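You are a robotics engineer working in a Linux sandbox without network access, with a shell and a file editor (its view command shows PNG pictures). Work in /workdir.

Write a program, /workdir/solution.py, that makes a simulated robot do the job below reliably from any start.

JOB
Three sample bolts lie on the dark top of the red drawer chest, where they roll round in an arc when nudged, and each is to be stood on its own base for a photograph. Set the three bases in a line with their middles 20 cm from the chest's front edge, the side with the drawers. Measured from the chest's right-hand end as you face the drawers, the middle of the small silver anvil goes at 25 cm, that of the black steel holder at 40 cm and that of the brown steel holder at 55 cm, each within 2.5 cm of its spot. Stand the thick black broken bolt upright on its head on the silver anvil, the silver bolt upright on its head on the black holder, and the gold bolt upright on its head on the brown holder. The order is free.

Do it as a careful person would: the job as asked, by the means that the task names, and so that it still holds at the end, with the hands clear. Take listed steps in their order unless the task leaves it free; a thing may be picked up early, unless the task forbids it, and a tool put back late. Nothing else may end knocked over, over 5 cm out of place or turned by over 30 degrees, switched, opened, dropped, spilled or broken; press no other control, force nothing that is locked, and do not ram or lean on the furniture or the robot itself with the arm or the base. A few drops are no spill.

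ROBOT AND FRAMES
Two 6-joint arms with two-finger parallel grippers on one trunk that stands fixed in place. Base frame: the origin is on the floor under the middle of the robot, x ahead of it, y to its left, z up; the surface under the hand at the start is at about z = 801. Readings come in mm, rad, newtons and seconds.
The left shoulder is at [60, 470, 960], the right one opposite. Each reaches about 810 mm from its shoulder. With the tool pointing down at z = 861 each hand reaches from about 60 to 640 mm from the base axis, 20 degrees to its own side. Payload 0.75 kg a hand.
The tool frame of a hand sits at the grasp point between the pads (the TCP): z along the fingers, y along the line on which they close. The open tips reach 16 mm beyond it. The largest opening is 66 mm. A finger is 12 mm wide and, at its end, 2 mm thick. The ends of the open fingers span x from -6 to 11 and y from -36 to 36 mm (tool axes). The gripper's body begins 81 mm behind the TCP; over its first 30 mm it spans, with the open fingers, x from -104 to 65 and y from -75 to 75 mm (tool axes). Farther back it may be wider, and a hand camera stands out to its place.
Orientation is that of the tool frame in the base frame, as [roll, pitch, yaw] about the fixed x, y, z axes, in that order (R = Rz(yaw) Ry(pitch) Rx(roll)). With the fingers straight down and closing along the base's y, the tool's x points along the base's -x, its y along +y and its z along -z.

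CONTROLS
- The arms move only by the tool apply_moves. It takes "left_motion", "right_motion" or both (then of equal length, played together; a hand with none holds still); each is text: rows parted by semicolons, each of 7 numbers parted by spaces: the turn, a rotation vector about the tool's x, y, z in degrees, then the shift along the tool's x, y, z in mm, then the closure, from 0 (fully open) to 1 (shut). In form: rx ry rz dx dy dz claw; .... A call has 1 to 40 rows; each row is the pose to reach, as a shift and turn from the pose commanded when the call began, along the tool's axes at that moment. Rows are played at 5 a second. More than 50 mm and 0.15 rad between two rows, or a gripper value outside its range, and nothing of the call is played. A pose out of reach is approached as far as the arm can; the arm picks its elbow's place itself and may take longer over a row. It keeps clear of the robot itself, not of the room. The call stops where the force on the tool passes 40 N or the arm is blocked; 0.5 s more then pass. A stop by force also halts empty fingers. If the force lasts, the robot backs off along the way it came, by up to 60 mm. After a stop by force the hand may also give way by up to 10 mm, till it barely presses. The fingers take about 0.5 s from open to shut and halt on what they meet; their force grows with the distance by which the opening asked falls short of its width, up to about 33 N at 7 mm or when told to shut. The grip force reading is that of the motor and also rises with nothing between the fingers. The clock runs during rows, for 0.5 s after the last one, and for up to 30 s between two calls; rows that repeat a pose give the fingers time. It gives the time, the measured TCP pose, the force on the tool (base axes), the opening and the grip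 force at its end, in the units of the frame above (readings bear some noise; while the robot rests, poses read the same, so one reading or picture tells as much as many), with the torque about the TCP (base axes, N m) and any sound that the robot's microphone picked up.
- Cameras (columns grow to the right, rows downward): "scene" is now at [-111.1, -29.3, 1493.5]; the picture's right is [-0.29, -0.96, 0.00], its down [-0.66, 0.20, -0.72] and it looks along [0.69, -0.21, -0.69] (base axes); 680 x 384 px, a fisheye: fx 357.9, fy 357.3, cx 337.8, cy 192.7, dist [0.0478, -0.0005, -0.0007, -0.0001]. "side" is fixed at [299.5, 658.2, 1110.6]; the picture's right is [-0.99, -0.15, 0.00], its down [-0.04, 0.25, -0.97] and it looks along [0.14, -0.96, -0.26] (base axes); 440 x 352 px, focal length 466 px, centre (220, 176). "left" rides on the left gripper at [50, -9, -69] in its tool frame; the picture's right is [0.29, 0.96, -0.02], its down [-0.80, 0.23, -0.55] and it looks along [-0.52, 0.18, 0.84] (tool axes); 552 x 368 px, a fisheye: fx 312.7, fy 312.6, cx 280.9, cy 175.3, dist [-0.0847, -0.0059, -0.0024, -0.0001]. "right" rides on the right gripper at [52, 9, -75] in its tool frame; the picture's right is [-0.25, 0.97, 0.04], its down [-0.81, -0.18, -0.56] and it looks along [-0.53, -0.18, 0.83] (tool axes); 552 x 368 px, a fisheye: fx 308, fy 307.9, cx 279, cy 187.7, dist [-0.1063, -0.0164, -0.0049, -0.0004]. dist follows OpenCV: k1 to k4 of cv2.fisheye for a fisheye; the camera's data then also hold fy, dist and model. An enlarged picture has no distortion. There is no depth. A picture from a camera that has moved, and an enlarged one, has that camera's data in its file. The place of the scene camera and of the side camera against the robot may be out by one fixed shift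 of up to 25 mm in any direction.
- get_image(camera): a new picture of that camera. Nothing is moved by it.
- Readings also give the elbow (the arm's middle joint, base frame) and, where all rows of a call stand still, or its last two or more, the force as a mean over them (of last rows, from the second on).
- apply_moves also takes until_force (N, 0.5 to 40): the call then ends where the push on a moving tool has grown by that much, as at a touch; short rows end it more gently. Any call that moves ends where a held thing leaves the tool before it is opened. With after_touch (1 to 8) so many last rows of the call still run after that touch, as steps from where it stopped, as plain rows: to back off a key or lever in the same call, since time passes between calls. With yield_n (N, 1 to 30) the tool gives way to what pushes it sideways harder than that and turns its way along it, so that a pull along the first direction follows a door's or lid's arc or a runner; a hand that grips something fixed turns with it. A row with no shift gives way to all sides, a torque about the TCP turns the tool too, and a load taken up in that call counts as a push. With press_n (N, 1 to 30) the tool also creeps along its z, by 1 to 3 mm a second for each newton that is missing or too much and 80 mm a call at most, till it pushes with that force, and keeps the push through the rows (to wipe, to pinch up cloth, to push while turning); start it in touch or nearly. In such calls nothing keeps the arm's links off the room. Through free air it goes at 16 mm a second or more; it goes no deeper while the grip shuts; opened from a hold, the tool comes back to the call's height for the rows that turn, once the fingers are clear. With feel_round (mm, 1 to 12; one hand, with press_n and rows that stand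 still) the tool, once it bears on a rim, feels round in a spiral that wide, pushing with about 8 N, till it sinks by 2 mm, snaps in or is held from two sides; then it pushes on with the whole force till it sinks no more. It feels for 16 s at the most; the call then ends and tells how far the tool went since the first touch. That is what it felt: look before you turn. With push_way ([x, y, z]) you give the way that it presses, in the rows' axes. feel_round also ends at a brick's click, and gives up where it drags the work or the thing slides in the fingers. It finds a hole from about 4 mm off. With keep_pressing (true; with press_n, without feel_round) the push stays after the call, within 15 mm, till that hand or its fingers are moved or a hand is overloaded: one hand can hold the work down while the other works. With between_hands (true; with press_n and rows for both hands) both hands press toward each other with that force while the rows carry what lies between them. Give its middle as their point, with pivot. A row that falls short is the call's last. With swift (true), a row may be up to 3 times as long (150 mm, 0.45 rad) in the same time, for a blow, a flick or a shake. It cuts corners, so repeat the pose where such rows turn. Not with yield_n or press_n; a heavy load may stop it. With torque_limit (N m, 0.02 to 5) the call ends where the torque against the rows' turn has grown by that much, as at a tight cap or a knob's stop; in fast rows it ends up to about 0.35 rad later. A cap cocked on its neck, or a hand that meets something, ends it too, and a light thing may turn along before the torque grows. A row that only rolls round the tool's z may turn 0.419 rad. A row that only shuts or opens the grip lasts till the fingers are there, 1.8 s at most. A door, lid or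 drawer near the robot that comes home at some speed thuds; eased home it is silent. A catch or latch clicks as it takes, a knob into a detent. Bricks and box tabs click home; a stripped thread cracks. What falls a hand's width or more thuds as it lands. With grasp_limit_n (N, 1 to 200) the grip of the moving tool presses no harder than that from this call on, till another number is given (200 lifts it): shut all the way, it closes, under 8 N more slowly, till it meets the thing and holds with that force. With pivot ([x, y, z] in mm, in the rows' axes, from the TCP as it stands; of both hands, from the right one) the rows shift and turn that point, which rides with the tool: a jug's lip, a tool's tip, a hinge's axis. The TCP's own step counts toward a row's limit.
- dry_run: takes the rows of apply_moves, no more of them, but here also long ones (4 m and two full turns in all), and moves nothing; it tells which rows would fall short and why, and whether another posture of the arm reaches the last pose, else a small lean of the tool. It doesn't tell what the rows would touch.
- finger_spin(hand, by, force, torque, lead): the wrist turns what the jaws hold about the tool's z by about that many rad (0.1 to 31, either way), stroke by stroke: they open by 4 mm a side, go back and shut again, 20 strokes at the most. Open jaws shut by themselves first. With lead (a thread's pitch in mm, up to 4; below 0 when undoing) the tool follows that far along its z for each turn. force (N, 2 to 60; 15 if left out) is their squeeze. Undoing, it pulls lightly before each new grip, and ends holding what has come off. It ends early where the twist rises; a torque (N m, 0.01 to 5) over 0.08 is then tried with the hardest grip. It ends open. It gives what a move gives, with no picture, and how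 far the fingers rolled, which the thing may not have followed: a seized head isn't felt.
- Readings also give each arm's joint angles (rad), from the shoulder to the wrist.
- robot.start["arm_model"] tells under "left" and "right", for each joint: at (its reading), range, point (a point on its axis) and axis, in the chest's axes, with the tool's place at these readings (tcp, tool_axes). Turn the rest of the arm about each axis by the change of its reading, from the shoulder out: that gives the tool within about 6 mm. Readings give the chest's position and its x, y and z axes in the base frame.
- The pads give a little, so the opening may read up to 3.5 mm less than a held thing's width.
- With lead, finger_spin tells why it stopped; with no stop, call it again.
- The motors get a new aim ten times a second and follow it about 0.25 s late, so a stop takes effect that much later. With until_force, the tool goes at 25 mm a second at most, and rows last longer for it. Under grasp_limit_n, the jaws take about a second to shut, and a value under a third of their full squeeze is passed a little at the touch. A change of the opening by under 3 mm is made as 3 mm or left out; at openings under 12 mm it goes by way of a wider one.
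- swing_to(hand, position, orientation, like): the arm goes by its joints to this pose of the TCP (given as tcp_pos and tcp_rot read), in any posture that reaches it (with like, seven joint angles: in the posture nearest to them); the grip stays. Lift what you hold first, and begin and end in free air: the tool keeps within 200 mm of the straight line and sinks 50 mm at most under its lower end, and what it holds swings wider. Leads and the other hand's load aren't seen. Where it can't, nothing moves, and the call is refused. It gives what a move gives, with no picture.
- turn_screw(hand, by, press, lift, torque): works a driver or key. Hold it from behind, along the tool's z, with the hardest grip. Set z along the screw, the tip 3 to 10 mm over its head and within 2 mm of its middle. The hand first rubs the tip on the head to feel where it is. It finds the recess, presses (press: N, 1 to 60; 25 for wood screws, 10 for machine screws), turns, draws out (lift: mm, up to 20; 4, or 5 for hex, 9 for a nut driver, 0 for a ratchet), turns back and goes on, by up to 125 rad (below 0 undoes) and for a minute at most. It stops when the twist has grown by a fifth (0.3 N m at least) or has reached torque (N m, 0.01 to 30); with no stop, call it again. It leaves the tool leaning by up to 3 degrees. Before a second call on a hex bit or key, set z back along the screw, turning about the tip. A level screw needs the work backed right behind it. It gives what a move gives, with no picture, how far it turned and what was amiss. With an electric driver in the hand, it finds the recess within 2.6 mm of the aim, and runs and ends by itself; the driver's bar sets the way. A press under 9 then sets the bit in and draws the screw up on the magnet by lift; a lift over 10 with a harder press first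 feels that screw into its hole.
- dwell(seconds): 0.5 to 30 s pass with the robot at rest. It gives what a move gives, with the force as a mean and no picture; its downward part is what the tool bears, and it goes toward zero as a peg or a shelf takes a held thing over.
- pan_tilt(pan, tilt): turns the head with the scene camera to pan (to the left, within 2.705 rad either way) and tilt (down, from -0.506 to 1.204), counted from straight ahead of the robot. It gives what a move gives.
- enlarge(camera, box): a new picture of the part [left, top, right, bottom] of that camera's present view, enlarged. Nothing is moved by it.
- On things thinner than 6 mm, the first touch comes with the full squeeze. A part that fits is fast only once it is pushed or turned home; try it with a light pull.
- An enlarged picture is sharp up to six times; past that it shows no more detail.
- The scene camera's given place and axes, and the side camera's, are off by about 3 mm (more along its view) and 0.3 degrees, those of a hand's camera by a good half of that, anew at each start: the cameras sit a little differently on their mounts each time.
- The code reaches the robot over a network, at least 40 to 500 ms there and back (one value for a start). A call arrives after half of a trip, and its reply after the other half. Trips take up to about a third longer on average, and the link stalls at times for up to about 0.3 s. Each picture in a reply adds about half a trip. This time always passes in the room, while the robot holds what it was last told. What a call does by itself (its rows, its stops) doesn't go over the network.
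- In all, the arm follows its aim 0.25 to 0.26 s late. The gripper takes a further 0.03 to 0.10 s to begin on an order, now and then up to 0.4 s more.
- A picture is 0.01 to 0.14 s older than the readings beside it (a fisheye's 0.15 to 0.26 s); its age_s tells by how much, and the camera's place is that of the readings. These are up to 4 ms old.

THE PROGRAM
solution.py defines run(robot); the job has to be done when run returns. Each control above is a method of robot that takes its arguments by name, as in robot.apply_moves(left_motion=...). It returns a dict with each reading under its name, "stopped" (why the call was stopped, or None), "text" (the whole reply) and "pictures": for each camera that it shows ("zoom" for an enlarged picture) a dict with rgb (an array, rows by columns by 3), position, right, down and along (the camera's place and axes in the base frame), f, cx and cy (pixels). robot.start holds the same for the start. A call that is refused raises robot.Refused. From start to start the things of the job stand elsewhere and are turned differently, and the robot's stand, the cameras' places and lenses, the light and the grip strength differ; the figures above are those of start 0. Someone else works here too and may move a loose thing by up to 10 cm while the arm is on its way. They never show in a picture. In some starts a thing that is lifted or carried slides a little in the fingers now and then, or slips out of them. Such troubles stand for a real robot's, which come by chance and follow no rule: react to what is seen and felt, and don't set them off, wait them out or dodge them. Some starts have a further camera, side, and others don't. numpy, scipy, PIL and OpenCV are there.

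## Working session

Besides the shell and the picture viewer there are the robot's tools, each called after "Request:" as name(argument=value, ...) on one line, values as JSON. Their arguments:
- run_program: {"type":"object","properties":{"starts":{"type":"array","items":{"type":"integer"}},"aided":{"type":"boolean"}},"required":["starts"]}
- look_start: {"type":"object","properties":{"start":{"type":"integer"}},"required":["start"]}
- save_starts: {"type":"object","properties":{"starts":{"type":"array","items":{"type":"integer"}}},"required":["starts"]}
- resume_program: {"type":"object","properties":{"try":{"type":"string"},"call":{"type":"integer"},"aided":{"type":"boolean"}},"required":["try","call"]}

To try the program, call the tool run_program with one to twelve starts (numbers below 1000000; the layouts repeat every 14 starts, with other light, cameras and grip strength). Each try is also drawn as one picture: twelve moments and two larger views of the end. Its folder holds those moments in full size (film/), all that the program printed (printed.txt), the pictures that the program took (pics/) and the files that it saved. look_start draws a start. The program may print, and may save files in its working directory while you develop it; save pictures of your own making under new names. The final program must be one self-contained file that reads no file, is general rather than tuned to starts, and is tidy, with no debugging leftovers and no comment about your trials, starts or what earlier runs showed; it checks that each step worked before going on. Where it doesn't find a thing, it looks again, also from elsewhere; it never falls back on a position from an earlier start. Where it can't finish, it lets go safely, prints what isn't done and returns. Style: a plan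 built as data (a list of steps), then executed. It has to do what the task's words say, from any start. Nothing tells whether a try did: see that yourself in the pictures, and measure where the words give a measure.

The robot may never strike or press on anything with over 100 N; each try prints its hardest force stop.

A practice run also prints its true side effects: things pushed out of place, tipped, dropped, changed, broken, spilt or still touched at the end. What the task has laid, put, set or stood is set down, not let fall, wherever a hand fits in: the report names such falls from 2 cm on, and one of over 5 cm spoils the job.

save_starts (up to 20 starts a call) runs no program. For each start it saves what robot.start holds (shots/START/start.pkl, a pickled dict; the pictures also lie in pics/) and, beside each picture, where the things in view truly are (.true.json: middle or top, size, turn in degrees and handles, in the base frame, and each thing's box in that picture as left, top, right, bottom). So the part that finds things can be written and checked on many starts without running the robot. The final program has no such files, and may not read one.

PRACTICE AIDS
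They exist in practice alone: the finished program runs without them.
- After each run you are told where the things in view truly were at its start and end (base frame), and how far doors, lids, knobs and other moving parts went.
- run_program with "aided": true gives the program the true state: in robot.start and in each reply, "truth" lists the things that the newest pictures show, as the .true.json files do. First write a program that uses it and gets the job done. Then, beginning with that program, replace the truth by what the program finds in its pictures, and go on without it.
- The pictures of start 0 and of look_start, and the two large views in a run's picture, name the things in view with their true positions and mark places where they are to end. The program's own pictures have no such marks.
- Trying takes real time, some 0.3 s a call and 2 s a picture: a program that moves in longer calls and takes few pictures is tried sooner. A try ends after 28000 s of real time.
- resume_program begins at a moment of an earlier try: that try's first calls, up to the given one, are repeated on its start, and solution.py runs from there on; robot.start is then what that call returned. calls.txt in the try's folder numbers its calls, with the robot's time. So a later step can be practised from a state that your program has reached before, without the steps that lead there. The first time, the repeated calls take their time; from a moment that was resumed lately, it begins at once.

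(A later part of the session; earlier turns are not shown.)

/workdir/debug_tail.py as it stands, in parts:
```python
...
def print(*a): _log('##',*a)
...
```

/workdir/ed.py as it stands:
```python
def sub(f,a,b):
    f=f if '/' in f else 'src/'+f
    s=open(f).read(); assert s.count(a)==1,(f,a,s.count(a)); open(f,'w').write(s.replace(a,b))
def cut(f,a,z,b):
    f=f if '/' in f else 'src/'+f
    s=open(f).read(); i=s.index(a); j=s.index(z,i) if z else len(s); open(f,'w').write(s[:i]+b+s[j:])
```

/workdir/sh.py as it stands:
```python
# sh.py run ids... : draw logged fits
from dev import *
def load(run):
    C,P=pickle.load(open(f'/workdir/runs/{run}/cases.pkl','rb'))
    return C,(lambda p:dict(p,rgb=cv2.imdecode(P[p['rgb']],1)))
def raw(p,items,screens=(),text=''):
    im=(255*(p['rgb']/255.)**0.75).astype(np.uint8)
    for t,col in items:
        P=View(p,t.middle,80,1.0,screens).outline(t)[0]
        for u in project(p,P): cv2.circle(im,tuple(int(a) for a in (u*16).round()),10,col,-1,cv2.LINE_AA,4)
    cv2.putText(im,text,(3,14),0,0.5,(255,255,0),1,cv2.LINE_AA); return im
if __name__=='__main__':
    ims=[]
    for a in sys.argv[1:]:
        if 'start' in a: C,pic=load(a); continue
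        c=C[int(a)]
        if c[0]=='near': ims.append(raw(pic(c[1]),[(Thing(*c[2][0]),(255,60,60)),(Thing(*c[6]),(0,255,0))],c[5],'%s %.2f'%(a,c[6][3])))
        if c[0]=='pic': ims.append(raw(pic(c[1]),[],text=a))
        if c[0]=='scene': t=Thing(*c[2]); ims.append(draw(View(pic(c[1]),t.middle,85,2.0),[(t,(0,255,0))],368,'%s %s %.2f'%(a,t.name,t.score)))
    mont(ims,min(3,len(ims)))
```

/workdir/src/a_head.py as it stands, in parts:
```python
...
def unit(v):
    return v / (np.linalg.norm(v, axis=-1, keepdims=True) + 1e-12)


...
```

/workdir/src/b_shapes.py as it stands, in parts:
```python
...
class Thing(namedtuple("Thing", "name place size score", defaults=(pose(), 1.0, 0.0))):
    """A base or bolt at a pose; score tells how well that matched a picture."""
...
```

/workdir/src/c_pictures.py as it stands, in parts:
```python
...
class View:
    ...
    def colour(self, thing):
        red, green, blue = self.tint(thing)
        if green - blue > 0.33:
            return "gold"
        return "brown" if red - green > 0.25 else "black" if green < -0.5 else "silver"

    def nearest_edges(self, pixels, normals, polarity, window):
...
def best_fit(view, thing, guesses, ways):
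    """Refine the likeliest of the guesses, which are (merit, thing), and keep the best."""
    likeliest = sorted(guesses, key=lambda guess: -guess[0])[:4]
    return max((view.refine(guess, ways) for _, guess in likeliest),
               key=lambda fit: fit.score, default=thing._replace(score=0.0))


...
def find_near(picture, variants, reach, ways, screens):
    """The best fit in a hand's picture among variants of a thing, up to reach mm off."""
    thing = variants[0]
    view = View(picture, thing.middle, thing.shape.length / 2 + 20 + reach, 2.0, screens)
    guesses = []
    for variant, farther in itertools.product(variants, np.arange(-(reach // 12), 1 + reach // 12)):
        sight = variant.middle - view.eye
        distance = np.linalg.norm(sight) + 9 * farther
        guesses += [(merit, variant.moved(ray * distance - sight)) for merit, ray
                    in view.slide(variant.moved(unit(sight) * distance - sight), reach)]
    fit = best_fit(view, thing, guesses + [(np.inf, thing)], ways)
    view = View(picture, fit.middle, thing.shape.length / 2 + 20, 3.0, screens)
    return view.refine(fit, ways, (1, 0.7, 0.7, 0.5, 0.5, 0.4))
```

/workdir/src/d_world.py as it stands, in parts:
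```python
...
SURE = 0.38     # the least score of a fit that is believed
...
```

Request:
run_program(starts=[4,10,7,11])

```text
start 4: the program ran to its end; ended at 616 s after 443 calls; force stops 0; side effects: none; picture: runs/010_start4/film.png
truly, at the start (base frame, mm): threaded bolt holder middle [538.0, -70.0, 827.0], turned -21.0 degrees; fixture chest top top [500.0, 350.0, 803.0], turned -94.0 degrees; m-twenty hex bolt middle [406.0, -265.0, 815.0], turned -94.0 degrees; small spare anvil middle [576.0, -516.0, 826.0], turned 112.0 degrees; broken bolt middle [420.0, -447.0, 818.0], turned -94.0 degrees; threaded bolt holder middle [614.0, 75.0, 823.0], turned -52.0 degrees; m-twenty hex bolt middle [453.0, 152.0, 815.0], turned -94.0 degrees; m-sixteen wedges drawer middle [425.0, 129.0, 684.0], slid to 0.0 (shut 0.0, open 240.0); m-sixteen washer middle [543.0, -396.0, 804.0], turned -83.0 degrees; m-twenty wedges drawer middle [395.0, -320.0, 684.0], slid to 0.0 (shut 0.0, open 240.0)
truly, at the end (base frame, mm): threaded bolt holder middle [500.0, -147.0, 827.0], turned -23.0 degrees; fixture chest top top [500.0, 350.0, 803.0], turned -94.0 degrees; m-twenty hex bolt middle [498.0, -147.0, 887.0], turned -59.0 degrees; small spare anvil middle [489.0, -300.0, 826.0], turned 146.0 degrees; broken bolt middle [490.0, -299.0, 892.0], turned -69.0 degrees; threaded bolt holder middle [511.0, 1.0, 823.0], turned -53.0 degrees; m-twenty hex bolt middle [512.0, 2.0, 880.0], turned -139.0 degrees; impact record sheet middle [503.0, 550.0, 803.0], its own corners [[379.0, 417.0, 803.0], [587.0, 389.0, 803.0], [627.0, 683.0, 803.0], [419.0, 711.0, 803.0]], 100% lying open; m-sixteen washer middle [543.0, -396.0, 804.0], turned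 -83.0 degrees; m-twelve wedges drawer middle [454.0, 578.0, 684.0], slid to 0.0 (shut 0.0, open 240.0); m-twenty wedges drawer middle [395.0, -320.0, 684.0], slid to 0.0 (shut 0.0, open 240.0)
truly, parts that move: m-sixteen wedges drawer slides from 0 (shut) to 240 (open) mm: 0 at the start, 0 to 0 on the way, 0 at the end; m-twenty wedges drawer slides from 0 (shut) to 240 (open) mm: 0 at the start, 0 to 0 on the way, 0 at the end; m-twelve wedges drawer slides from 0 (shut) to 240 (open) mm: 0 at the start, 0 to 0 on the way, 0 at the end; m-twenty holders drawer slides from 0 (shut) to 240 (open) mm: 0 at the start, 0 to 0 on the way, 0 at the end; m-sixteen holders drawer slides from 0 (shut) to 240 (open) mm: 0 at the start, 0 to 0 on the way, 0 at the end; m-twelve holders drawer slides from 0 (shut) to 240 (open) mm: 0 at the start, 0 to 0 on the way, 0 at the end
calls 443 t 612 real 1260 move gold bolt to a handier place|left arm stopped: stopped in row 4 (left hand): held |right hand does not see silver bolt where it was|Done: each bolt stands on its base.

start 10: the program ran to its end; ended at 507 s after 440 calls; force stops 0; side effects: none; picture: runs/010_start10/film.png
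truly, at the start (base frame, mm): threaded bolt holder middle [592.0, 34.0, 824.0], turned -105.0 degrees; fixture chest top top [413.0, 398.0, 799.0], turned -84.0 degrees; m-twenty hex bolt middle [428.0, -224.0, 812.0], turned -84.0 degrees; small spare anvil middle [564.0, -303.0, 821.0], turned -56.0 degrees; broken bolt middle [473.0, -400.0, 815.0], turned -84.0 degrees; threaded bolt holder middle [473.0, 121.0, 820.0], turned 87.0 degrees; m-twenty hex bolt middle [401.0, 196.0, 812.0], turned -84.0 degrees; impact record sheet middle [381.0, 596.0, 800.0], its own corners [[282.0, 444.0, 800.0], [492.0, 452.0, 799.0], [480.0, 749.0, 800.0], [271.0, 740.0, 800.0]], 100% lying open; m-twelve wedges drawer middle [329.0, 616.0, 680.0], slid to 0.0 (shut 0.0, open 240.0); wiping rag middle [334.0, 1041.0, 803.0], its own corners [[232.0, 1144.0, 803.0], [250.0, 928.0, 803.0], [430.0, 941.0, 803.0], [412.0, 1157.0, 803.0]], 100% lying open; cloth tray middle [332.0, 1043.0, 809.0], turned -84.0 degrees; m-twenty wedges drawer middle [396.0, -282.0, 680.0], slid to 31.4 (shut 0.0, open 240.0)
truly, at the end (base frame, mm): threaded bolt holder middle [502.0, -97.0, 824.0], turned -123.0 degrees; fixture chest top top [413.0, 398.0, 799.0], turned -84.0 degrees; m-twenty hex bolt middle [498.0, -98.0, 884.0], turned -51.0 degrees; small spare anvil middle [517.0, -243.0, 821.0], turned -46.0 degrees; broken bolt middle [518.0, -243.0, 886.0], turned -64.0 degrees; threaded bolt holder middle [487.0, 55.0, 820.0], turned 107.0 degrees; m-twenty hex bolt middle [487.0, 54.0, 877.0], turned -126.0 degrees; impact record sheet middle [381.0, 596.0, 800.0], its own corners [[282.0, 444.0, 800.0], [492.0, 452.0, 799.0], [480.0, 749.0, 800.0], [271.0, 740.0, 800.0]],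 100% lying open; m-twelve wedges drawer middle [329.0, 616.0, 680.0], slid to 0.0 (shut 0.0, open 240.0); wedge test plate middle [410.0, -398.0, 656.0], turned -84.0 degrees; m-twenty wedges drawer middle [396.0, -282.0, 680.0], slid to 31.4 (shut 0.0, open 240.0); wedge test plate middle [402.0, -287.0, 654.0], turned -84.0 degrees
truly, parts that move: m-twelve wedges drawer slides from 0 (shut) to 240 (open) mm: 0 at the start, 0 to 0 on the way, 0 at the end; m-twenty wedges drawer slides from 0 (shut) to 240 (open) mm: 31.4 at the start, 31.4 to 31.4 on the way, 31.4 at the end; m-twenty holders drawer slides from 0 (shut) to 240 (open) mm: 0 at the start, 0 to 0 on the way, 0 at the end; m-sixteen wedges drawer slides from 0 (shut) to 240 (open) mm: 0 at the start, 0 to 0 on the way, 0 at the end; m-sixteen holders drawer slides from 0 (shut) to 240 (open) mm: 0 at the start, 0 to 0 on the way, 0 at the end; m-twenty washers drawer slides from 0 (shut) to 240 (open) mm: 0 at the start, 0 to 0 on the way, 0 at the end
calls 440 t 505 real 1108 right hand cannot go straight on|move brown holder to a handier place|right hand does not see silver bolt where it was|Done: each bolt stands on its base.

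start 7: the program ran to its end; ended at 592 s after 392 calls; force stops 0; side effects: none; picture: runs/010_start7/film.png
truly, at the start (base frame, mm): threaded bolt holder middle [578.0, 54.0, 831.0], turned 120.0 degrees; fixture chest top top [457.0, 424.0, 807.0], turned -88.0 degrees; m-twenty hex bolt middle [430.0, -197.0, 820.0], turned -88.0 degrees; small spare anvil middle [557.0, -426.0, 830.0], turned -149.0 degrees; broken bolt middle [464.0, -376.0, 822.0], turned -88.0 degrees; threaded bolt holder middle [549.0, 206.0, 827.0], turned -86.0 degrees; m-twenty hex bolt middle [432.0, 223.0, 820.0], turned -88.0 degrees; impact record sheet middle [438.0, 624.0, 807.0], its own corners [[330.0, 478.0, 807.0], [539.0, 472.0, 807.0], [547.0, 769.0, 807.0], [338.0, 775.0, 808.0]], 100% lying open; m-twelve wedges drawer middle [387.0, 646.0, 688.0], slid to 0.0 (shut 0.0, open 240.0); m-sixteen washer middle [592.0, -325.0, 809.0], turned -120.0 degrees; m-twenty wedges drawer middle [426.0, -253.0, 688.0], slid to 0.0 (shut 0.0, open 240.0); wiping rag middle [421.0, 1071.0, 811.0], its own corners [[326.0, 1180.0, 811.0], [329.0, 964.0, 811.0], [510.0, 964.0, 811.0], [506.0, 1181.0, 811.0]], 100% lying open; cloth tray middle [419.0, 1073.0, 817.0], turned -88.0 degrees; m-twelve holders drawer middle [339.0, 644.0, 550.0], slid to 47.8 (shut 0.0, open 240.0)
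truly, at the end (base frame, mm): threaded bolt holder middle [510.0, -74.0, 831.0], turned 81.0 degrees; fixture chest top top [457.0, 424.0, 807.0], turned -88.0 degrees; m-twenty hex bolt middle [511.0, -74.0, 890.0], turned -49.0 degrees; small spare anvil middle [517.0, -223.0, 830.0], turned -131.0 degrees; broken bolt middle [521.0, -222.0, 895.0], turned -60.0 degrees; threaded bolt holder middle [504.0, 77.0, 827.0], turned -95.0 degrees; m-twenty hex bolt middle [505.0, 77.0, 883.0], turned -130.0 degrees; impact record sheet middle [438.0, 624.0, 807.0], its own corners [[330.0, 478.0, 807.0], [539.0, 472.0, 807.0], [547.0, 769.0, 807.0], [338.0, 775.0, 808.0]], 100% lying open; m-twelve wedges drawer middle [387.0, 646.0, 688.0], slid to 0.0 (shut 0.0, open 240.0); m-sixteen washer middle [592.0, -325.0, 809.0], turned -120.0 degrees; m-twenty wedges drawer middle [426.0, -253.0, 688.0], slid to 0.0 (shut 0.0, open 240.0)
truly, parts that move: m-twelve wedges drawer slides from 0 (shut) to 240 (open) mm: 0 at the start, 0 to 0 on the way, 0 at the end; m-twenty wedges drawer slides from 0 (shut) to 240 (open) mm: 0 at the start, 0 to 0 on the way, 0 at the end; m-twelve holders drawer slides from 0 (shut) to 240 (open) mm: 47.8 at the start, 47.8 to 47.8 on the way, 47.8 at the end; m-sixteen wedges drawer slides from 0 (shut) to 240 (open) mm: 0 at the start, 0 to 0 on the way, 0 at the end; m-sixteen holders drawer slides from 0 (shut) to 240 (open) mm: 0 at the start, 0 to 0 on the way, 0 at the end; m-twenty holders drawer slides from 0 (shut) to 240 (open) mm: 0 at the start, 0 to 0 on the way, 0 at the end
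calls 392 t 583 real 1145 move black holder to a handier place|Done: each bolt stands on its base.

start 11: the program ran to its end; ended at 419 s after 351 calls; force stops 0; side effects: none; picture: runs/010_start11/film.png
truly, at the start (base frame, mm): threaded bolt holder middle [577.0, -3.0, 826.0], turned -165.0 degrees; fixture chest top top [473.0, 381.0, 802.0], turned -93.0 degrees; m-twenty hex bolt middle [387.0, -235.0, 814.0], turned -93.0 degrees; small spare anvil middle [479.0, -351.0, 823.0], turned -69.0 degrees; broken bolt middle [404.0, -416.0, 817.0], turned -93.0 degrees; threaded bolt holder middle [575.0, 165.0, 822.0], turned -129.0 degrees; m-twenty hex bolt middle [429.0, 184.0, 814.0], turned -93.0 degrees; impact record sheet middle [474.0, 582.0, 802.0], its own corners [[351.0, 447.0, 802.0], [560.0, 422.0, 802.0], [596.0, 716.0, 802.0], [388.0, 742.0, 802.0]], 100% lying open; m-twelve wedges drawer middle [391.0, 611.0, 683.0], slid to 34.2 (shut 0.0, open 240.0); wedge test plate middle [415.0, 726.0, 655.0], turned -93.0 degrees; wedge test plate middle [409.0, 503.0, 658.0], turned -93.0 degrees; m-sixteen washer middle [607.0, -305.0, 803.0], turned -62.0 degrees; m-twenty wedges drawer middle [345.0, -288.0, 683.0], slid to 33.0 (shut 0.0, open 240.0); wedge test plate middle [350.0, -175.0, 655.0], turned -93.0 degrees; wedge test plate middle [350.0, -293.0, 656.0], turned -93.0 degrees; wiping rag middle [499.0, 1029.0, 805.0], its own corners [[415.0, 1147.0, 806.0], [397.0, 931.0, 806.0], [577.0, 914.0, 806.0], [594.0, 1130.0, 806.0]], 100% lying open
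truly, at the end (base frame, mm): threaded bolt holder middle [483.0, -119.0, 826.0], turned 143.0 degrees; fixture chest top top [473.0, 381.0, 802.0], turned -93.0 degrees; m-twenty hex bolt middle [483.0, -119.0, 886.0], turned -50.0 degrees; small spare anvil middle [472.0, -268.0, 823.0], turned -57.0 degrees; broken bolt middle [473.0, -269.0, 886.0], turned -60.0 degrees; threaded bolt holder middle [487.0, 32.0, 822.0], turned -137.0 degrees; m-twenty hex bolt middle [487.0, 32.0, 878.0], turned -140.0 degrees; impact record sheet middle [474.0, 582.0, 802.0], its own corners [[351.0, 447.0, 802.0], [560.0, 422.0, 802.0], [596.0, 716.0, 802.0], [388.0, 742.0, 802.0]], 100% lying open; m-twelve wedges drawer middle [391.0, 611.0, 683.0], slid to 34.2 (shut 0.0, open 240.0); wedge test plate middle [340.0, -404.0, 658.0], turned -93.0 degrees; m-twenty wedges drawer middle [345.0, -288.0, 683.0], slid to 33.0 (shut 0.0, open 240.0); wedge test plate middle [350.0, -293.0, 656.0], turned -93.0 degrees; m-sixteen washer middle [607.0, -305.0, 803.0], turned -62.0 degrees; wedge test plate middle [368.0, 279.0, 655.0], turned -93.0 degrees
truly, parts that move: m-twelve wedges drawer slides from 0 (shut) to 240 (open) mm: 34.2 at the start, 34.2 to 34.2 on the way, 34.2 at the end; m-twenty wedges drawer slides from 0 (shut) to 240 (open) mm: 33 at the start, 33 to 33 on the way, 33 at the end; m-twenty holders drawer slides from 0 (shut) to 240 (open) mm: 0 at the start, 0 to 0 on the way, 0 at the end; m-sixteen wedges drawer slides from 0 (shut) to 240 (open) mm: 45.9 at the start, 45.9 to 45.9 on the way, 45.9 at the end; m-sixteen washers drawer slides from 0 (shut) to 240 (open) mm: 0 at the start, 0 to 0 on the way, 0 at the end
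calls 351 t 416 real 898 Done: each bolt stands on its base.
```

```bash
cd /workdir && ls runs/010_start4 | head -20; ./rep 010 '*' '!! ' | cut -c1-150
```

```text
calls.txt
cases.pkl
film
film.png
log.txt
pics
printed.txt
solution.py
== 010_start10
52.5 ## the right hand cannot go straight on
61.0 ## move the brown holder to a handier place
271.0 fit#292 sight brown holder reach 5 score 0.32 d [-0.5 -0.3 0.]
310.2 fit#341 sight silver bolt reach 20 score 0.34 d [9.7 4.3 -5.8]
310.2 ## the right hand does not see the silver bolt where it was
400.3 off [('silve', '-4.1 -1. 0.')]
505.4 ## Done: each bolt stands on its base.
== 010_start11
45.7 still_there#51 black holder False 0.41
416.4 ## Done: each bolt stands on its base.
== 010_start4
105.7 ## move the gold bolt to a handier place
165.0 off [('gold', '-0.5 -3.1 0.')]
195.7 !! call 129 apply_moves stopped in row 4 (left hand): the held thing left the tool; the commanded pose is now the measured o
195.7 ## the left arm stopped: stopped in row 4 (left hand): the held thing left the tool; the commanded pose is now the measured 
371.4 ## the right hand does not see the silver bolt where it was
468.6 off [('silve', '-3.5 0.5 0.')]
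611.5 ## Done: each bolt stands on its base.
== 010_start7
6.8 ## move the black holder to a handier place
545.8 fit#524 sight anvil reach 5 score 0.43 d [0.7 0.2 1.3]
583.2 off [('broke', '3.7 0.9 0.')]
583.2 ## Done: each bolt stands on its base.
```

View /workdir/runs/010_start10/film.png

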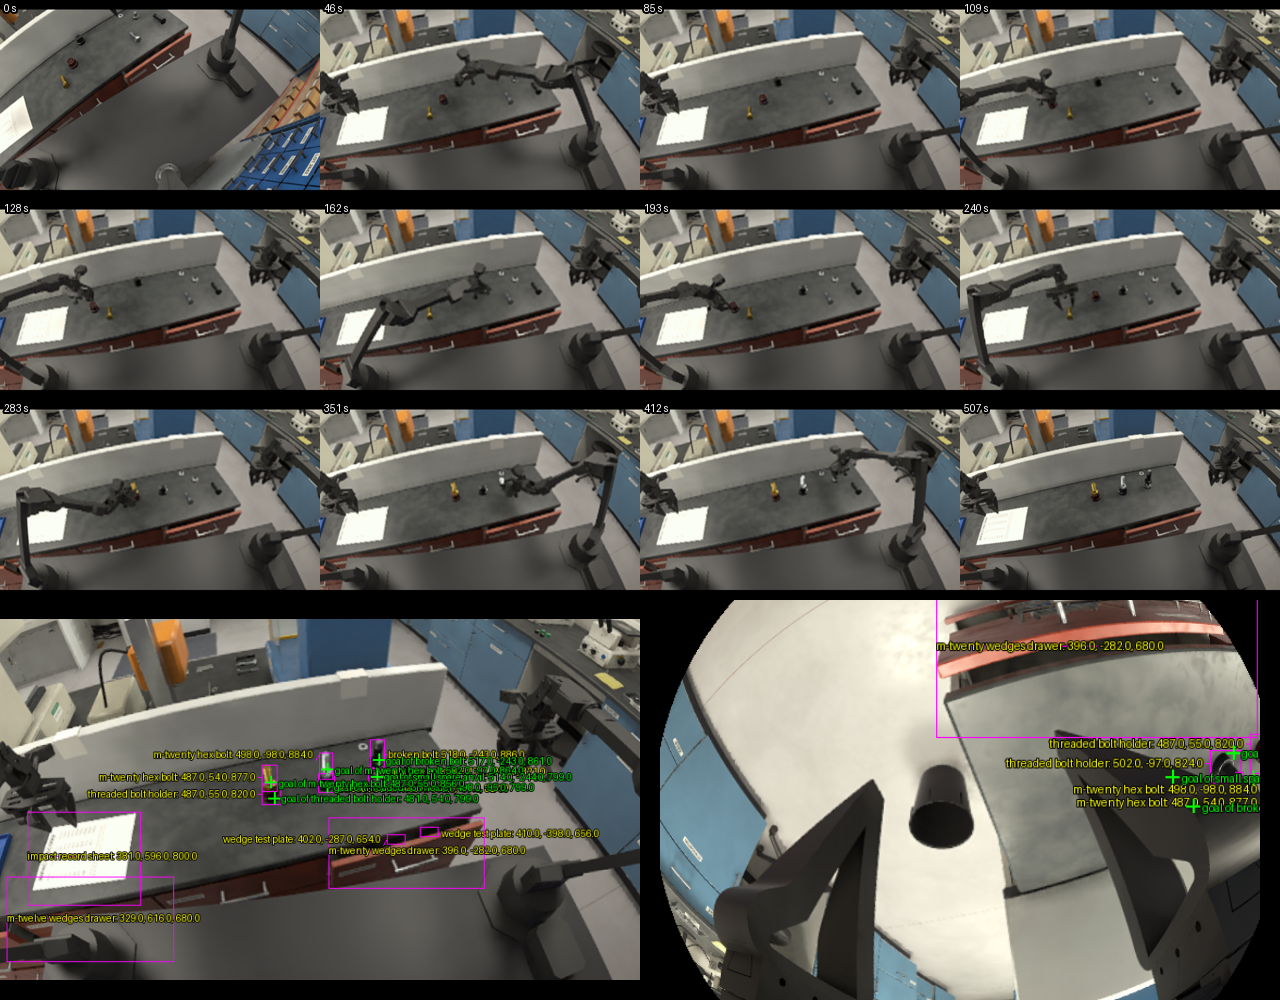

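```bash
cd /workdir && W=170 ./lg 010_start10 303 311 'fit|hand'; W=170 ./lg 010_start4 362 372 'fit|hand'; echo; W=190 ./lg 010_start7 556 584 | tail -26
```

```text
304.6 fit#334 sight silver bolt reach 48 score 0.45 d [1.2 -20.4 -45.5] rot [-4.5 0.2 -1.7]
304.6 hand right offs [-0.4 0.3 -0.8 1.5 -0.5 -3.4] shift [-15.2 -10.3 44.4] twist [0.1 -2.2 0.2]
310.2 fit#341 sight silver bolt reach 20 score 0.34 d [9.7 4.3 -5.8] rot [0.3 -3. 0.2]
310.2 ## the right hand does not see the silver bolt where it was
364.4 fit#358 sight silver bolt reach 48 score 0.46 d [3.3 -22. -31.4] rot [-18.4 0.9 -1.]
364.4 hand right offs [-1.8 0.3 -0.5 4.6 -1.4 -1.9] shift [-0.1 -9.2 29.1] twist [-0. -1.2 0.2]
371.4 fit#365 sight silver bolt reach 20 score 0.57 d [-1.1 5.6 27.6] rot [-0.4 4.5 -1.2]
371.4 ## the right hand does not see the silver bolt where it was

565.7 hand right offs [-0.4 -0.3 -0.7 -0.8 0.2 7.1] shift [6.8 -5.4 -13.5] twist [-0.1 0.2 0.5] foot-top [2.6 0.2 -0.] tilt [0. -0.1]
569.0 grip 28.4 28.3 0.0 moved [0.2 0.5 1.7]
570.6 grip 35.4 35.3 0.2 moved [0. 0. 0.]
572.4 grip 66.0 65.9 0.1 moved [-0.1 0.1 -0.]
575.9 glide r by [-58.7 -33.8 17.7] miss [0.8 0.9 9.3] [0.6 -0.9 -0.2] z 909.7 lead [-5 -31 4 -6 -13 -1] F [9.3, 6.1, -9.5]
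577.7 swing r [430.3 -325.3 935.7] [0.39, -0.15, 2.55, -0.05, -0.31, -0.09] miss [0.7 -0.6 1.] lead [-3 -31 2 0 8 7]
579.6 swing r [390.1 -383.9 961.4] [0.29, -0.43, 2.51, -0.04, 0.27, -0.08] miss [-2. -0.2 -0.6] lead [-3 -24 -15 -6 9 6]
581.4 swing r [349.3 -442.3 986.6] [0.14, -0.52, 2.35, -0.02, 0.85, -0.08] miss [-0.3 -1.1 1.2] lead [-3 -20 -14 2 7 2]
583.2 swing r [308.1 -500. 1011.2] [-0.08, -0.38, 2.09, -0.0, 1.43, -0.08] miss [0.4 0.1 0.6] lead [-2 -1 -12 0 6 1]
583.2 scene#561 brown holder quick 0.72 False [203 551 0]
583.2 scene#562 brown holder quick 0.15 False [210 400 0]
583.2 scene#563 brown holder quick 0.71 False [202 551 0]
583.2 scene#564 brown holder quick 0.20 False [207 401 0]
583.2 scene#565 brown holder quick 0.03 False [282 188 0]
583.2 scene#566 brown holder quick 0.06 False [236 165 0]
583.2 scene#567 brown holder quick 0.10 False [306 202 0]
583.2 survey anvil 0.55 [201 251 0] black 0.70 [201 400 0] broke 0.72 [205 251 46] d[3.7 0.9 0.] brown 0.71 [202 551 0] gold 0.61 [202 551 39] silve 0.67 [201 400 47] missing set()
583.2 scene#574 brown holder quick 0.72 False [202 551 0]
583.2 scene#575 brown holder quick 0.16 False [188 404 0]
583.2 scene#576 brown holder quick 0.72 False [202 551 0]
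583.2 scene#577 brown holder quick 0.05 False [292 252 0]
583.2 scene#578 brown holder quick 0.15 False [189 402 0]
583.2 scene#579 brown holder quick 0.07 False [234 169 0]
583.2 scene#580 brown holder quick 0.10 False [304 203 0]
583.2 survey anvil 0.54 [201 251 0] black 0.70 [201 400 0] broke 0.72 [204 251 46] brown 0.72 [202 551 0] gold 0.61 [202 551 39] silve 0.67 [201 400 47] missing set()
583.2 ## Done: each bolt stands on its base.
```

```bash
cd /workdir && W=190 ./lg 010_start7 546 566 'glide|hand|sight' | cut -c1-175| tail -22; python sh.py 010_start10 334 341 010_start4 358 365 010_start7 561 574
```

```text
548.2 glide r by [0.7 -0.5 -4.5] miss [-0.9 0.5 -1.1] [-0.2 0.2 0.2] z 883.8 lead [-4 -13 -11 -4 -10 5] F [-8.3, -5.0, 5.4]
549.5 glide r by [0.9 -0.5 1.1] miss [1.3 -1.3 -0.8] [-0.1 0.1 -0.2] z 884.2 lead [0 -15 -8 7 -13 4] F [-8.1, -3.4, 3.1]
551.0 glide r by [-1.3 1.3 0.8] miss [1.3 -0.9 -0.4] [0.3 0.2 -0.4] z 884.6 lead [2 -52 0 3 -13 0] F [9.4, 4.3, -12.8]
552.4 glide r by [-1.3 0.9 0.4] miss [0.4 1. 0.9] [0.3 -0. 0.] z 885.8 lead [1 -52 3 -4 -12 -5] F [11.0, 6.0, -14.6]
553.8 fit#533 sight anvil reach 5 score 0.59 d [0.5 -0.3 -0.] rot [-0.3 0.3 -0.]
553.8 hand right offs [-0.4 -0.3 -0.6 -0.9 0.2 7.1] shift [6.2 -5.3 -13.8] twist [-0.1 0.2 0.5] foot-top [-0.3 1.2 5.] tilt [-0.3 -0.5]
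556.1 glide r by [0.5 -0.9 -2.] miss [-0.9 0.8 -0.] [-0.3 -0.3 0.2] z 883.8 lead [-2 -15 -10 -4 -3 2] F [-10.1, -4.2, 2.1]
557.5 glide r by [0.9 -0.8 -2.] miss [-0.2 0. 1.8] [-0.2 -0.2 0.2] z 883.6 lead [-1 -10 -11 0 -15 4] F [-9.2, -4.7, 4.2]
558.9 glide r by [0.2 -0. -2.] miss [0.3 0. 0.] [0. -0.1 0.1] z 881.6 lead [0 -11 -10 5 -14 3] F [-8.8, -3.4, 4.2]
560.3 glide r by [-0.3 -0. -2.] miss [0.4 0.1 1.3] [0.1 -0.2 0.1] z 880.9 lead [1 -10 -10 8 -11 0] F [-9.8, -5.1, 6.1]
561.6 glide r by [-0.4 -0.1 -2.] miss [0.7 -0.1 1.8] [0.4 -0.2 -0.3] z 880.7 lead [0 -9 -9 1 -6 -2] F [-7.6, -6.1, 3.1]
563.1 glide r by [-0.7 0.1 -2.] miss [1.4 -0.4 2.3] [0.1 -0.4 -0.2] z 880.9 lead [1 -7 -7 -3 -1 1] F [-7.4, -4.2, 4.9]
565.7 fit#545 sight anvil reach 5 score 0.46 d [-1. 0. -0.4] rot [-0. -0. 0.]
565.7 hand right offs [-0.4 -0.3 -0.7 -0.8 0.2 7.1] shift [6.8 -5.4 -13.5] twist [-0.1 0.2 0.5] foot-top [2.6 0.2 -0.] tilt [0. -0.1]
```

View /workdir/m1.png

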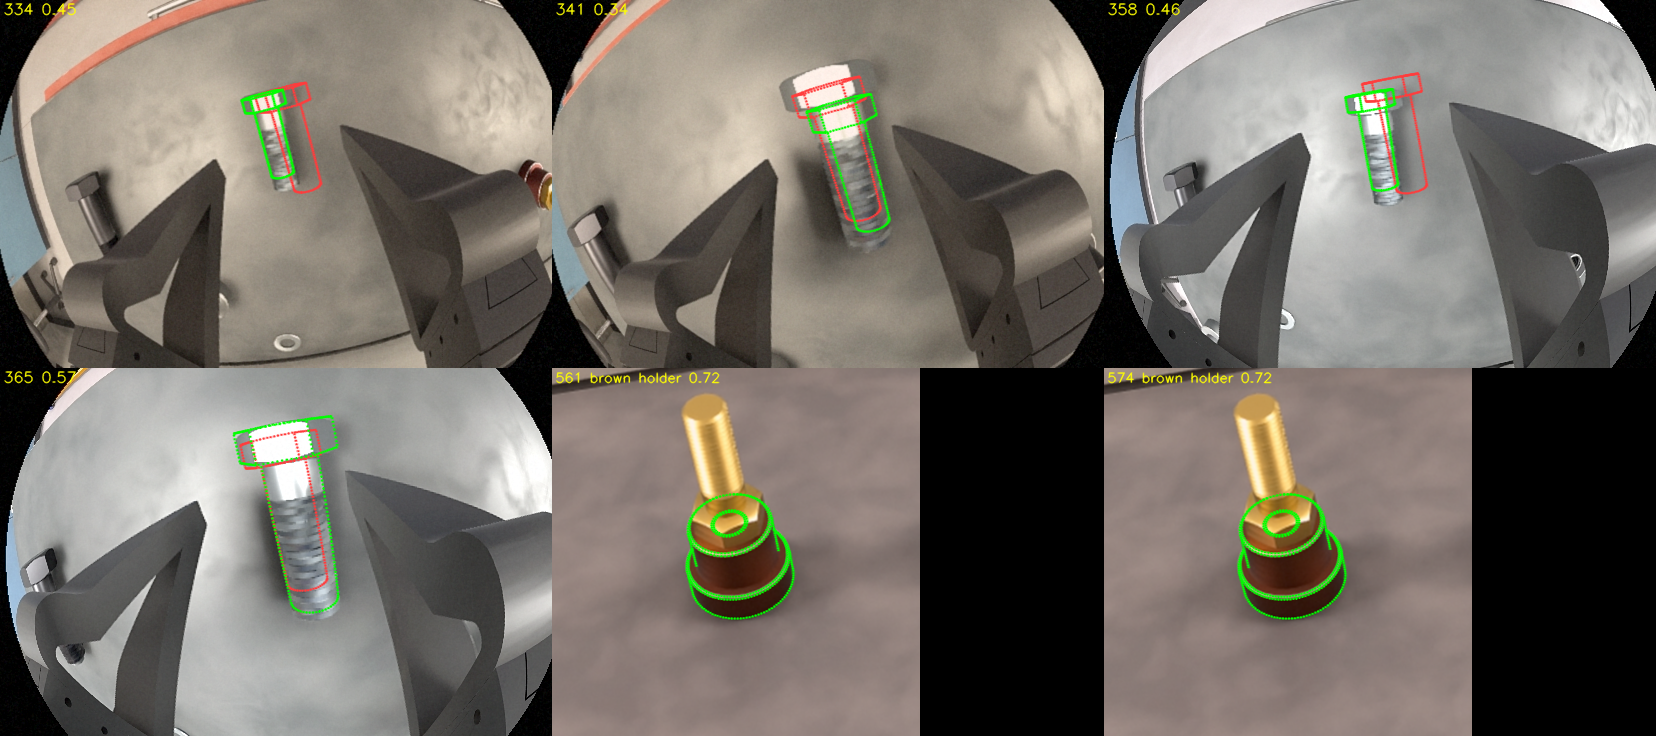

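```bash
cd /workdir && cat > t14.py <<'E'
from sh import *
np.set_printoptions(precision=2,suppress=True,linewidth=250)
T={};F={}
for run in sorted(glob.glob('/workdir/runs/*/cases.pkl')):
    run=run.split('/')[-2]
    if run<sys.argv[1]: continue
    C,pic=load(run); seen=set()
    for i,c in enumerate(C):
        if c[0]=='near' and len(c[2])<=3 and c[3]>=14:
            t,f=Thing(*c[2][0]),Thing(*c[6]); h=[x for x in C[i+1:i+4] if x[0]=='hand']
            if not h or f.score<SURE: continue
            first=h[0][1] not in seen; ray=unit(t.middle-c[1]['position']); d=f.middle-t.middle
            F.setdefault((c[3],first),[]).append([d[2],d@ray,np.linalg.norm(d-(d@ray)*ray),np.linalg.norm(d[:2]),f.score])
        if c[0]=='hand': seen.add(c[1])
        if c[0]=='scene' and c[5]==1 and c[4] is not None and c[2][3]>0.45:
            t=Thing(*c[2]); r,g,b=c[4]; T.setdefault((t.name,t.upright),[]).append([g-b,r-g,g,t.score])
for k,v in sorted(F.items()):
    v=np.array(v); print(k,len(v),*['%s %s'%(n,np.percentile(v[:,j],[0,5,50,95,100]).round(0 if j<4 else 2)) for j,n in enumerate(('dz','ray','lat','xy','score'))])
for k,v in sorted(T.items()):
    v=np.array(v); print(k,len(v),*['%s %s'%(n,np.percentile(v[:,j],[0,50,100])) for j,n in enumerate(('g-b','r-g','g','score'))])
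E
python t14.py 008 | tr -s ' '
```

```text
(14, False) 38 dz [-5. -2. -0. 3. 4.] ray [-6. -3. -0. 2. 8.] lat [0. 0. 2. 5. 6.] xy [0. 0. 1. 6. 8.] score [0.45 0.48 0.75 0.82 0.83]
(20, False) 89 dz [-4. -1. 0. 2. 16.] ray [-16. -2. -1. 1. 4.] lat [0. 0. 1. 2. 4.] xy [0. 0. 1. 2. 5.] score [0.5 0.55 0.69 0.8 0.83]
(30, False) 29 dz [-1. -1. 4. 15. 18.] ray [-6. -4. -1. 3. 3.] lat [ 1. 2. 6. 15. 18.] xy [0. 1. 3. 8. 9.] score [0.59 0.59 0.65 0.75 0.8 ]
(36, False) 15 dz [-11. -8. 4. 11. 18.] ray [-7. -6. 1. 18. 28.] lat [ 4. 4. 23. 34. 40.] xy [ 6. 6. 23. 36. 45.] score [0.46 0.48 0.66 0.74 0.75]
(48, False) 94 dz [-46. -9. -2. 6. 35.] ray [-35. -8. 2. 41. 56.] lat [ 0. 1. 4. 57. 61.] xy [ 0. 1. 4. 68. 69.] score [0.45 0.5 0.6 0.74 0.81]
(48, True) 21 dz [-7. -6. -2. 11. 13.] ray [-32. -13. -1. 11. 14.] lat [ 3. 4. 17. 27. 36.] xy [ 7. 8. 16. 28. 47.] score [0.58 0.62 0.69 0.77 0.8 ]
('anvil', np.True_) 157 g-b [-0.08 -0.01 0.26] r-g [-0.01 0. 0.54] g [-1.36 0.09 0.36] score [0.45 0.58 0.66]
('black holder', np.True_) 146 g-b [-0.08 -0.05 0. ] r-g [-0.02 0.02 0.05] g [-1.15 -1. -0.53] score [0.5 0.71 0.75]
('broken bolt', np.False_) 95 g-b [-0.08 -0.04 -0.02] r-g [-0.01 0.01 0.04] g [-1.21 -1.06 -0.94] score [0.52 0.6 0.67]
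('broken bolt', np.True_) 22 g-b [-0.09 -0.06 -0.02] r-g [-0.01 0.02 0.04] g [-1.35 -1.23 -1.17] score [0.63 0.68 0.73]
('brown holder', np.True_) 148 g-b [-0. 0.09 0.35] r-g [0.07 0.59 0.73] g [-1.49 -1.29 -0.63] score [0.48 0.73 0.77]
('gold bolt', np.False_) 57 g-b [0.49 0.72 0.9 ] r-g [0.16 0.21 0.26] g [-0.42 -0.2 0.01] score [0.47 0.55 0.67]
('gold bolt', np.True_) 65 g-b [0.55 0.7 0.82] r-g [0.16 0.2 0.25] g [0.23 0.3 0.38] score [0.49 0.55 0.65]
('silver bolt', np.False_) 75 g-b [-0.1 -0.08 -0.03] r-g [-0.08 -0.06 -0.03] g [-0.17 0.01 0.11] score [0.48 0.58 0.67]
('silver bolt', np.True_) 48 g-b [-0.05 -0.03 -0.01] r-g [-0.05 -0.03 -0.01] g [0.33 0.46 0.53] score [0.61 0.63 0.71]
```

```bash
cd /workdir && python - <<'E'
from ed import *
sub('c_pictures.py','''        if green - blue > 0.33:
            return "gold"
        return "brown" if red - green > 0.25 else "black" if green < -0.5 else "silver"
''','''        if max(red - green, green - blue) > 0.28:
            return "brown" if red - green > green - blue else "gold"
        return "black" if green < -0.42 else "silver"
''')
sub('c_pictures.py','''    fit = best_fit(view, thing, guesses + [(np.inf, thing)], ways)
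''','''    level = [guess for guess in guesses if abs(guess[1].middle[2] - thing.middle[2]) < 13 + reach / 5]
    fit = best_fit(view, thing, level + [(np.inf, thing)], ways)
''')
sub('c_pictures.py','''of a thing, up to reach mm off."""''','''of a thing.

    It may be up to reach mm off, but less in height.
    """''')
E
cat > t15.py <<'E'
from sh import *
from multiprocessing import Pool
np.set_printoptions(precision=0,suppress=True,linewidth=250)
def job(run):
    C,pic=load(run); out=[]
    for i,c in enumerate(C):
        if c[0]=='near' and len(c[2])<=3 and c[3]>=30:
            V=[Thing(*v) for v in c[2]]; old=Thing(*c[6])
            if len(sys.argv)>2 and sys.argv[2] not in old.name: continue
            f=find_near(pic(c[1]),V,c[3],c[4],c[5])
            if len(sys.argv)>2 or np.linalg.norm(f.middle-old.middle)>3: out.append([run,i,old.name[:5],c[3],'old %.2f'%old.score,old.middle-V[0].middle,'new %.2f'%f.score,f.middle-V[0].middle])
    return out
if __name__=='__main__':
    runs=[r.split('/')[-2] for r in sorted(glob.glob('/workdir/runs/*/cases.pkl')) if r.split('/')[-2]>=sys.argv[1]]
    for out in Pool(2).map(job,runs):
        for o in out: print(*o)
E
time OMP_NUM_THREADS=1 python t15.py 008 | tr -s ' ';  OMP_NUM_THREADS=1 python t15.py 008 silver | tr -s ' '; sed -i 's/and c\[2\]\[3\]>0.45/and c[2][3]>0.45 and c[3]/' t14.py; python t14.py 008 | grep -E 'anvil|holder' | tr -s ' '
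```

```text
008_start1 447 anvil 36 old 0.56 [ 12. -26. -5.] new 0.60 [ 20. -22. -8.]
008_start1 524 anvil 36 old 0.37 [-8. 35. 5.] new 0.42 [-5. 37. 7.]
008_start2 461 black 36 old 0.67 [14. 43. 18.] new 0.65 [16. 39. 18.]
008_start2 707 anvil 36 old 0.49 [-19. 13. 7.] new 0.50 [-12. 21. 7.]
008_start2 792 anvil 36 old 0.36 [-2. 39. 1.] new 0.40 [-16. 20. 5.]
009_start3 100 brown 48 old 0.08 [-21. -36. 42.] new 0.05 [33. -6. 4.]
010_start10 334 silve 48 old 0.45 [ 1. -20. -46.] new 0.52 [ -0. -13. -7.]
010_start10 358 silve 48 old 0.53 [-2. 4. 35.] new 0.44 [1. 0. 6.]
010_start4 358 silve 48 old 0.46 [ 3. -22. -31.] new 0.63 [ 5. -15. -2.]
010_start4 381 silve 48 old 0.61 [ 2. 6. 29.] new 0.51 [-0. 5. 22.]
010_start7 318 silve 48 old 0.45 [ -3. 16. -20.] new 0.48 [ -3. 17. -11.]
008_start0 279 silve 48 old 0.57 [-3. -3. 5.] new 0.56 [-3. -3. 6.]
008_start1 254 silve 48 old 0.48 [ -9. 7. -10.] new 0.48 [ -9. 7. -10.]
008_start1 259 silve 48 old 0.58 [-1. -2. 15.] new 0.58 [-1. -2. 15.]
008_start1 265 silve 48 old 0.54 [ 0. 2. -1.] new 0.54 [ 0. 2. -1.]
008_start2 253 silve 48 old 0.56 [ 6. -5. -8.] new 0.56 [ 6. -5. -8.]
008_start2 258 silve 48 old 0.58 [-1. 0. -0.] new 0.58 [-1. 0. -0.]
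008_start2 336 silve 48 old 0.60 [ 20. -14. -9.] new 0.60 [ 20. -14. -9.]
008_start2 341 silve 48 old 0.56 [ 0. -0. 1.] new 0.56 [ 0. -0. 1.]
008_start2 420 silve 48 old 0.55 [ 22. -15. -9.] new 0.55 [ 22. -15. -9.]
008_start2 425 silve 48 old 0.56 [1. 1. 1.] new 0.56 [1. 1. 1.]
008_start2 514 silve 48 old 0.52 [ 16. -25. -8.] new 0.52 [ 16. -25. -8.]
008_start2 519 silve 48 old 0.54 [-0. 0. 1.] new 0.54 [-0. 0. 1.]
009_start2 253 silve 48 old 0.55 [ 1. 2. -6.] new 0.55 [ 1. 2. -6.]
009_start3 551 silve 48 old 0.51 [ 4. -2. -6.] new 0.51 [ 4. -2. -6.]
009_start4 452 silve 48 old 0.60 [ 6. -16. -2.] new 0.60 [ 6. -16. -2.]
009_start4 577 silve 48 old 0.60 [ 4. -4. -2.] new 0.60 [ 4. -4. -2.]
009_start5 487 silve 48 old 0.53 [ 2. 3. -2.] new 0.53 [ 2. 3. -2.]
010_start10 334 silve 48 old 0.45 [ 1. -20. -46.] new 0.52 [ -0. -13. -7.]
010_start10 358 silve 48 old 0.53 [-2. 4. 35.] new 0.44 [1. 0. 6.]
010_start11 274 silve 48 old 0.55 [ 4. 2. -9.] new 0.55 [ 4. 2. -9.]
010_start4 358 silve 48 old 0.46 [ 3. -22. -31.] new 0.63 [ 5. -15. -2.]
010_start4 381 silve 48 old 0.61 [ 2. 6. 29.] new 0.51 [-0. 5. 22.]
010_start7 318 silve 48 old 0.45 [ -3. 16. -20.] new 0.48 [ -3. 17. -11.]
('anvil', np.True_) 138 g-b [-0.02 -0.01 0.03] r-g [-0.01 0. 0.02] g [-0.24 0.1 0.36] score [0.45 0.59 0.66]
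('black holder', np.True_) 146 g-b [-0.08 -0.05 0. ] r-g [-0.02 0.02 0.05] g [-1.15 -1. -0.53] score [0.5 0.71 0.75]
('brown holder', np.True_) 137 g-b [-0. 0.09 0.28] r-g [0.27 0.59 0.73] g [-1.49 -1.29 -0.7 ] score [0.48 0.73 0.77]
real	0m20.993s
user	0m36.615s
sys	0m0.795s
```

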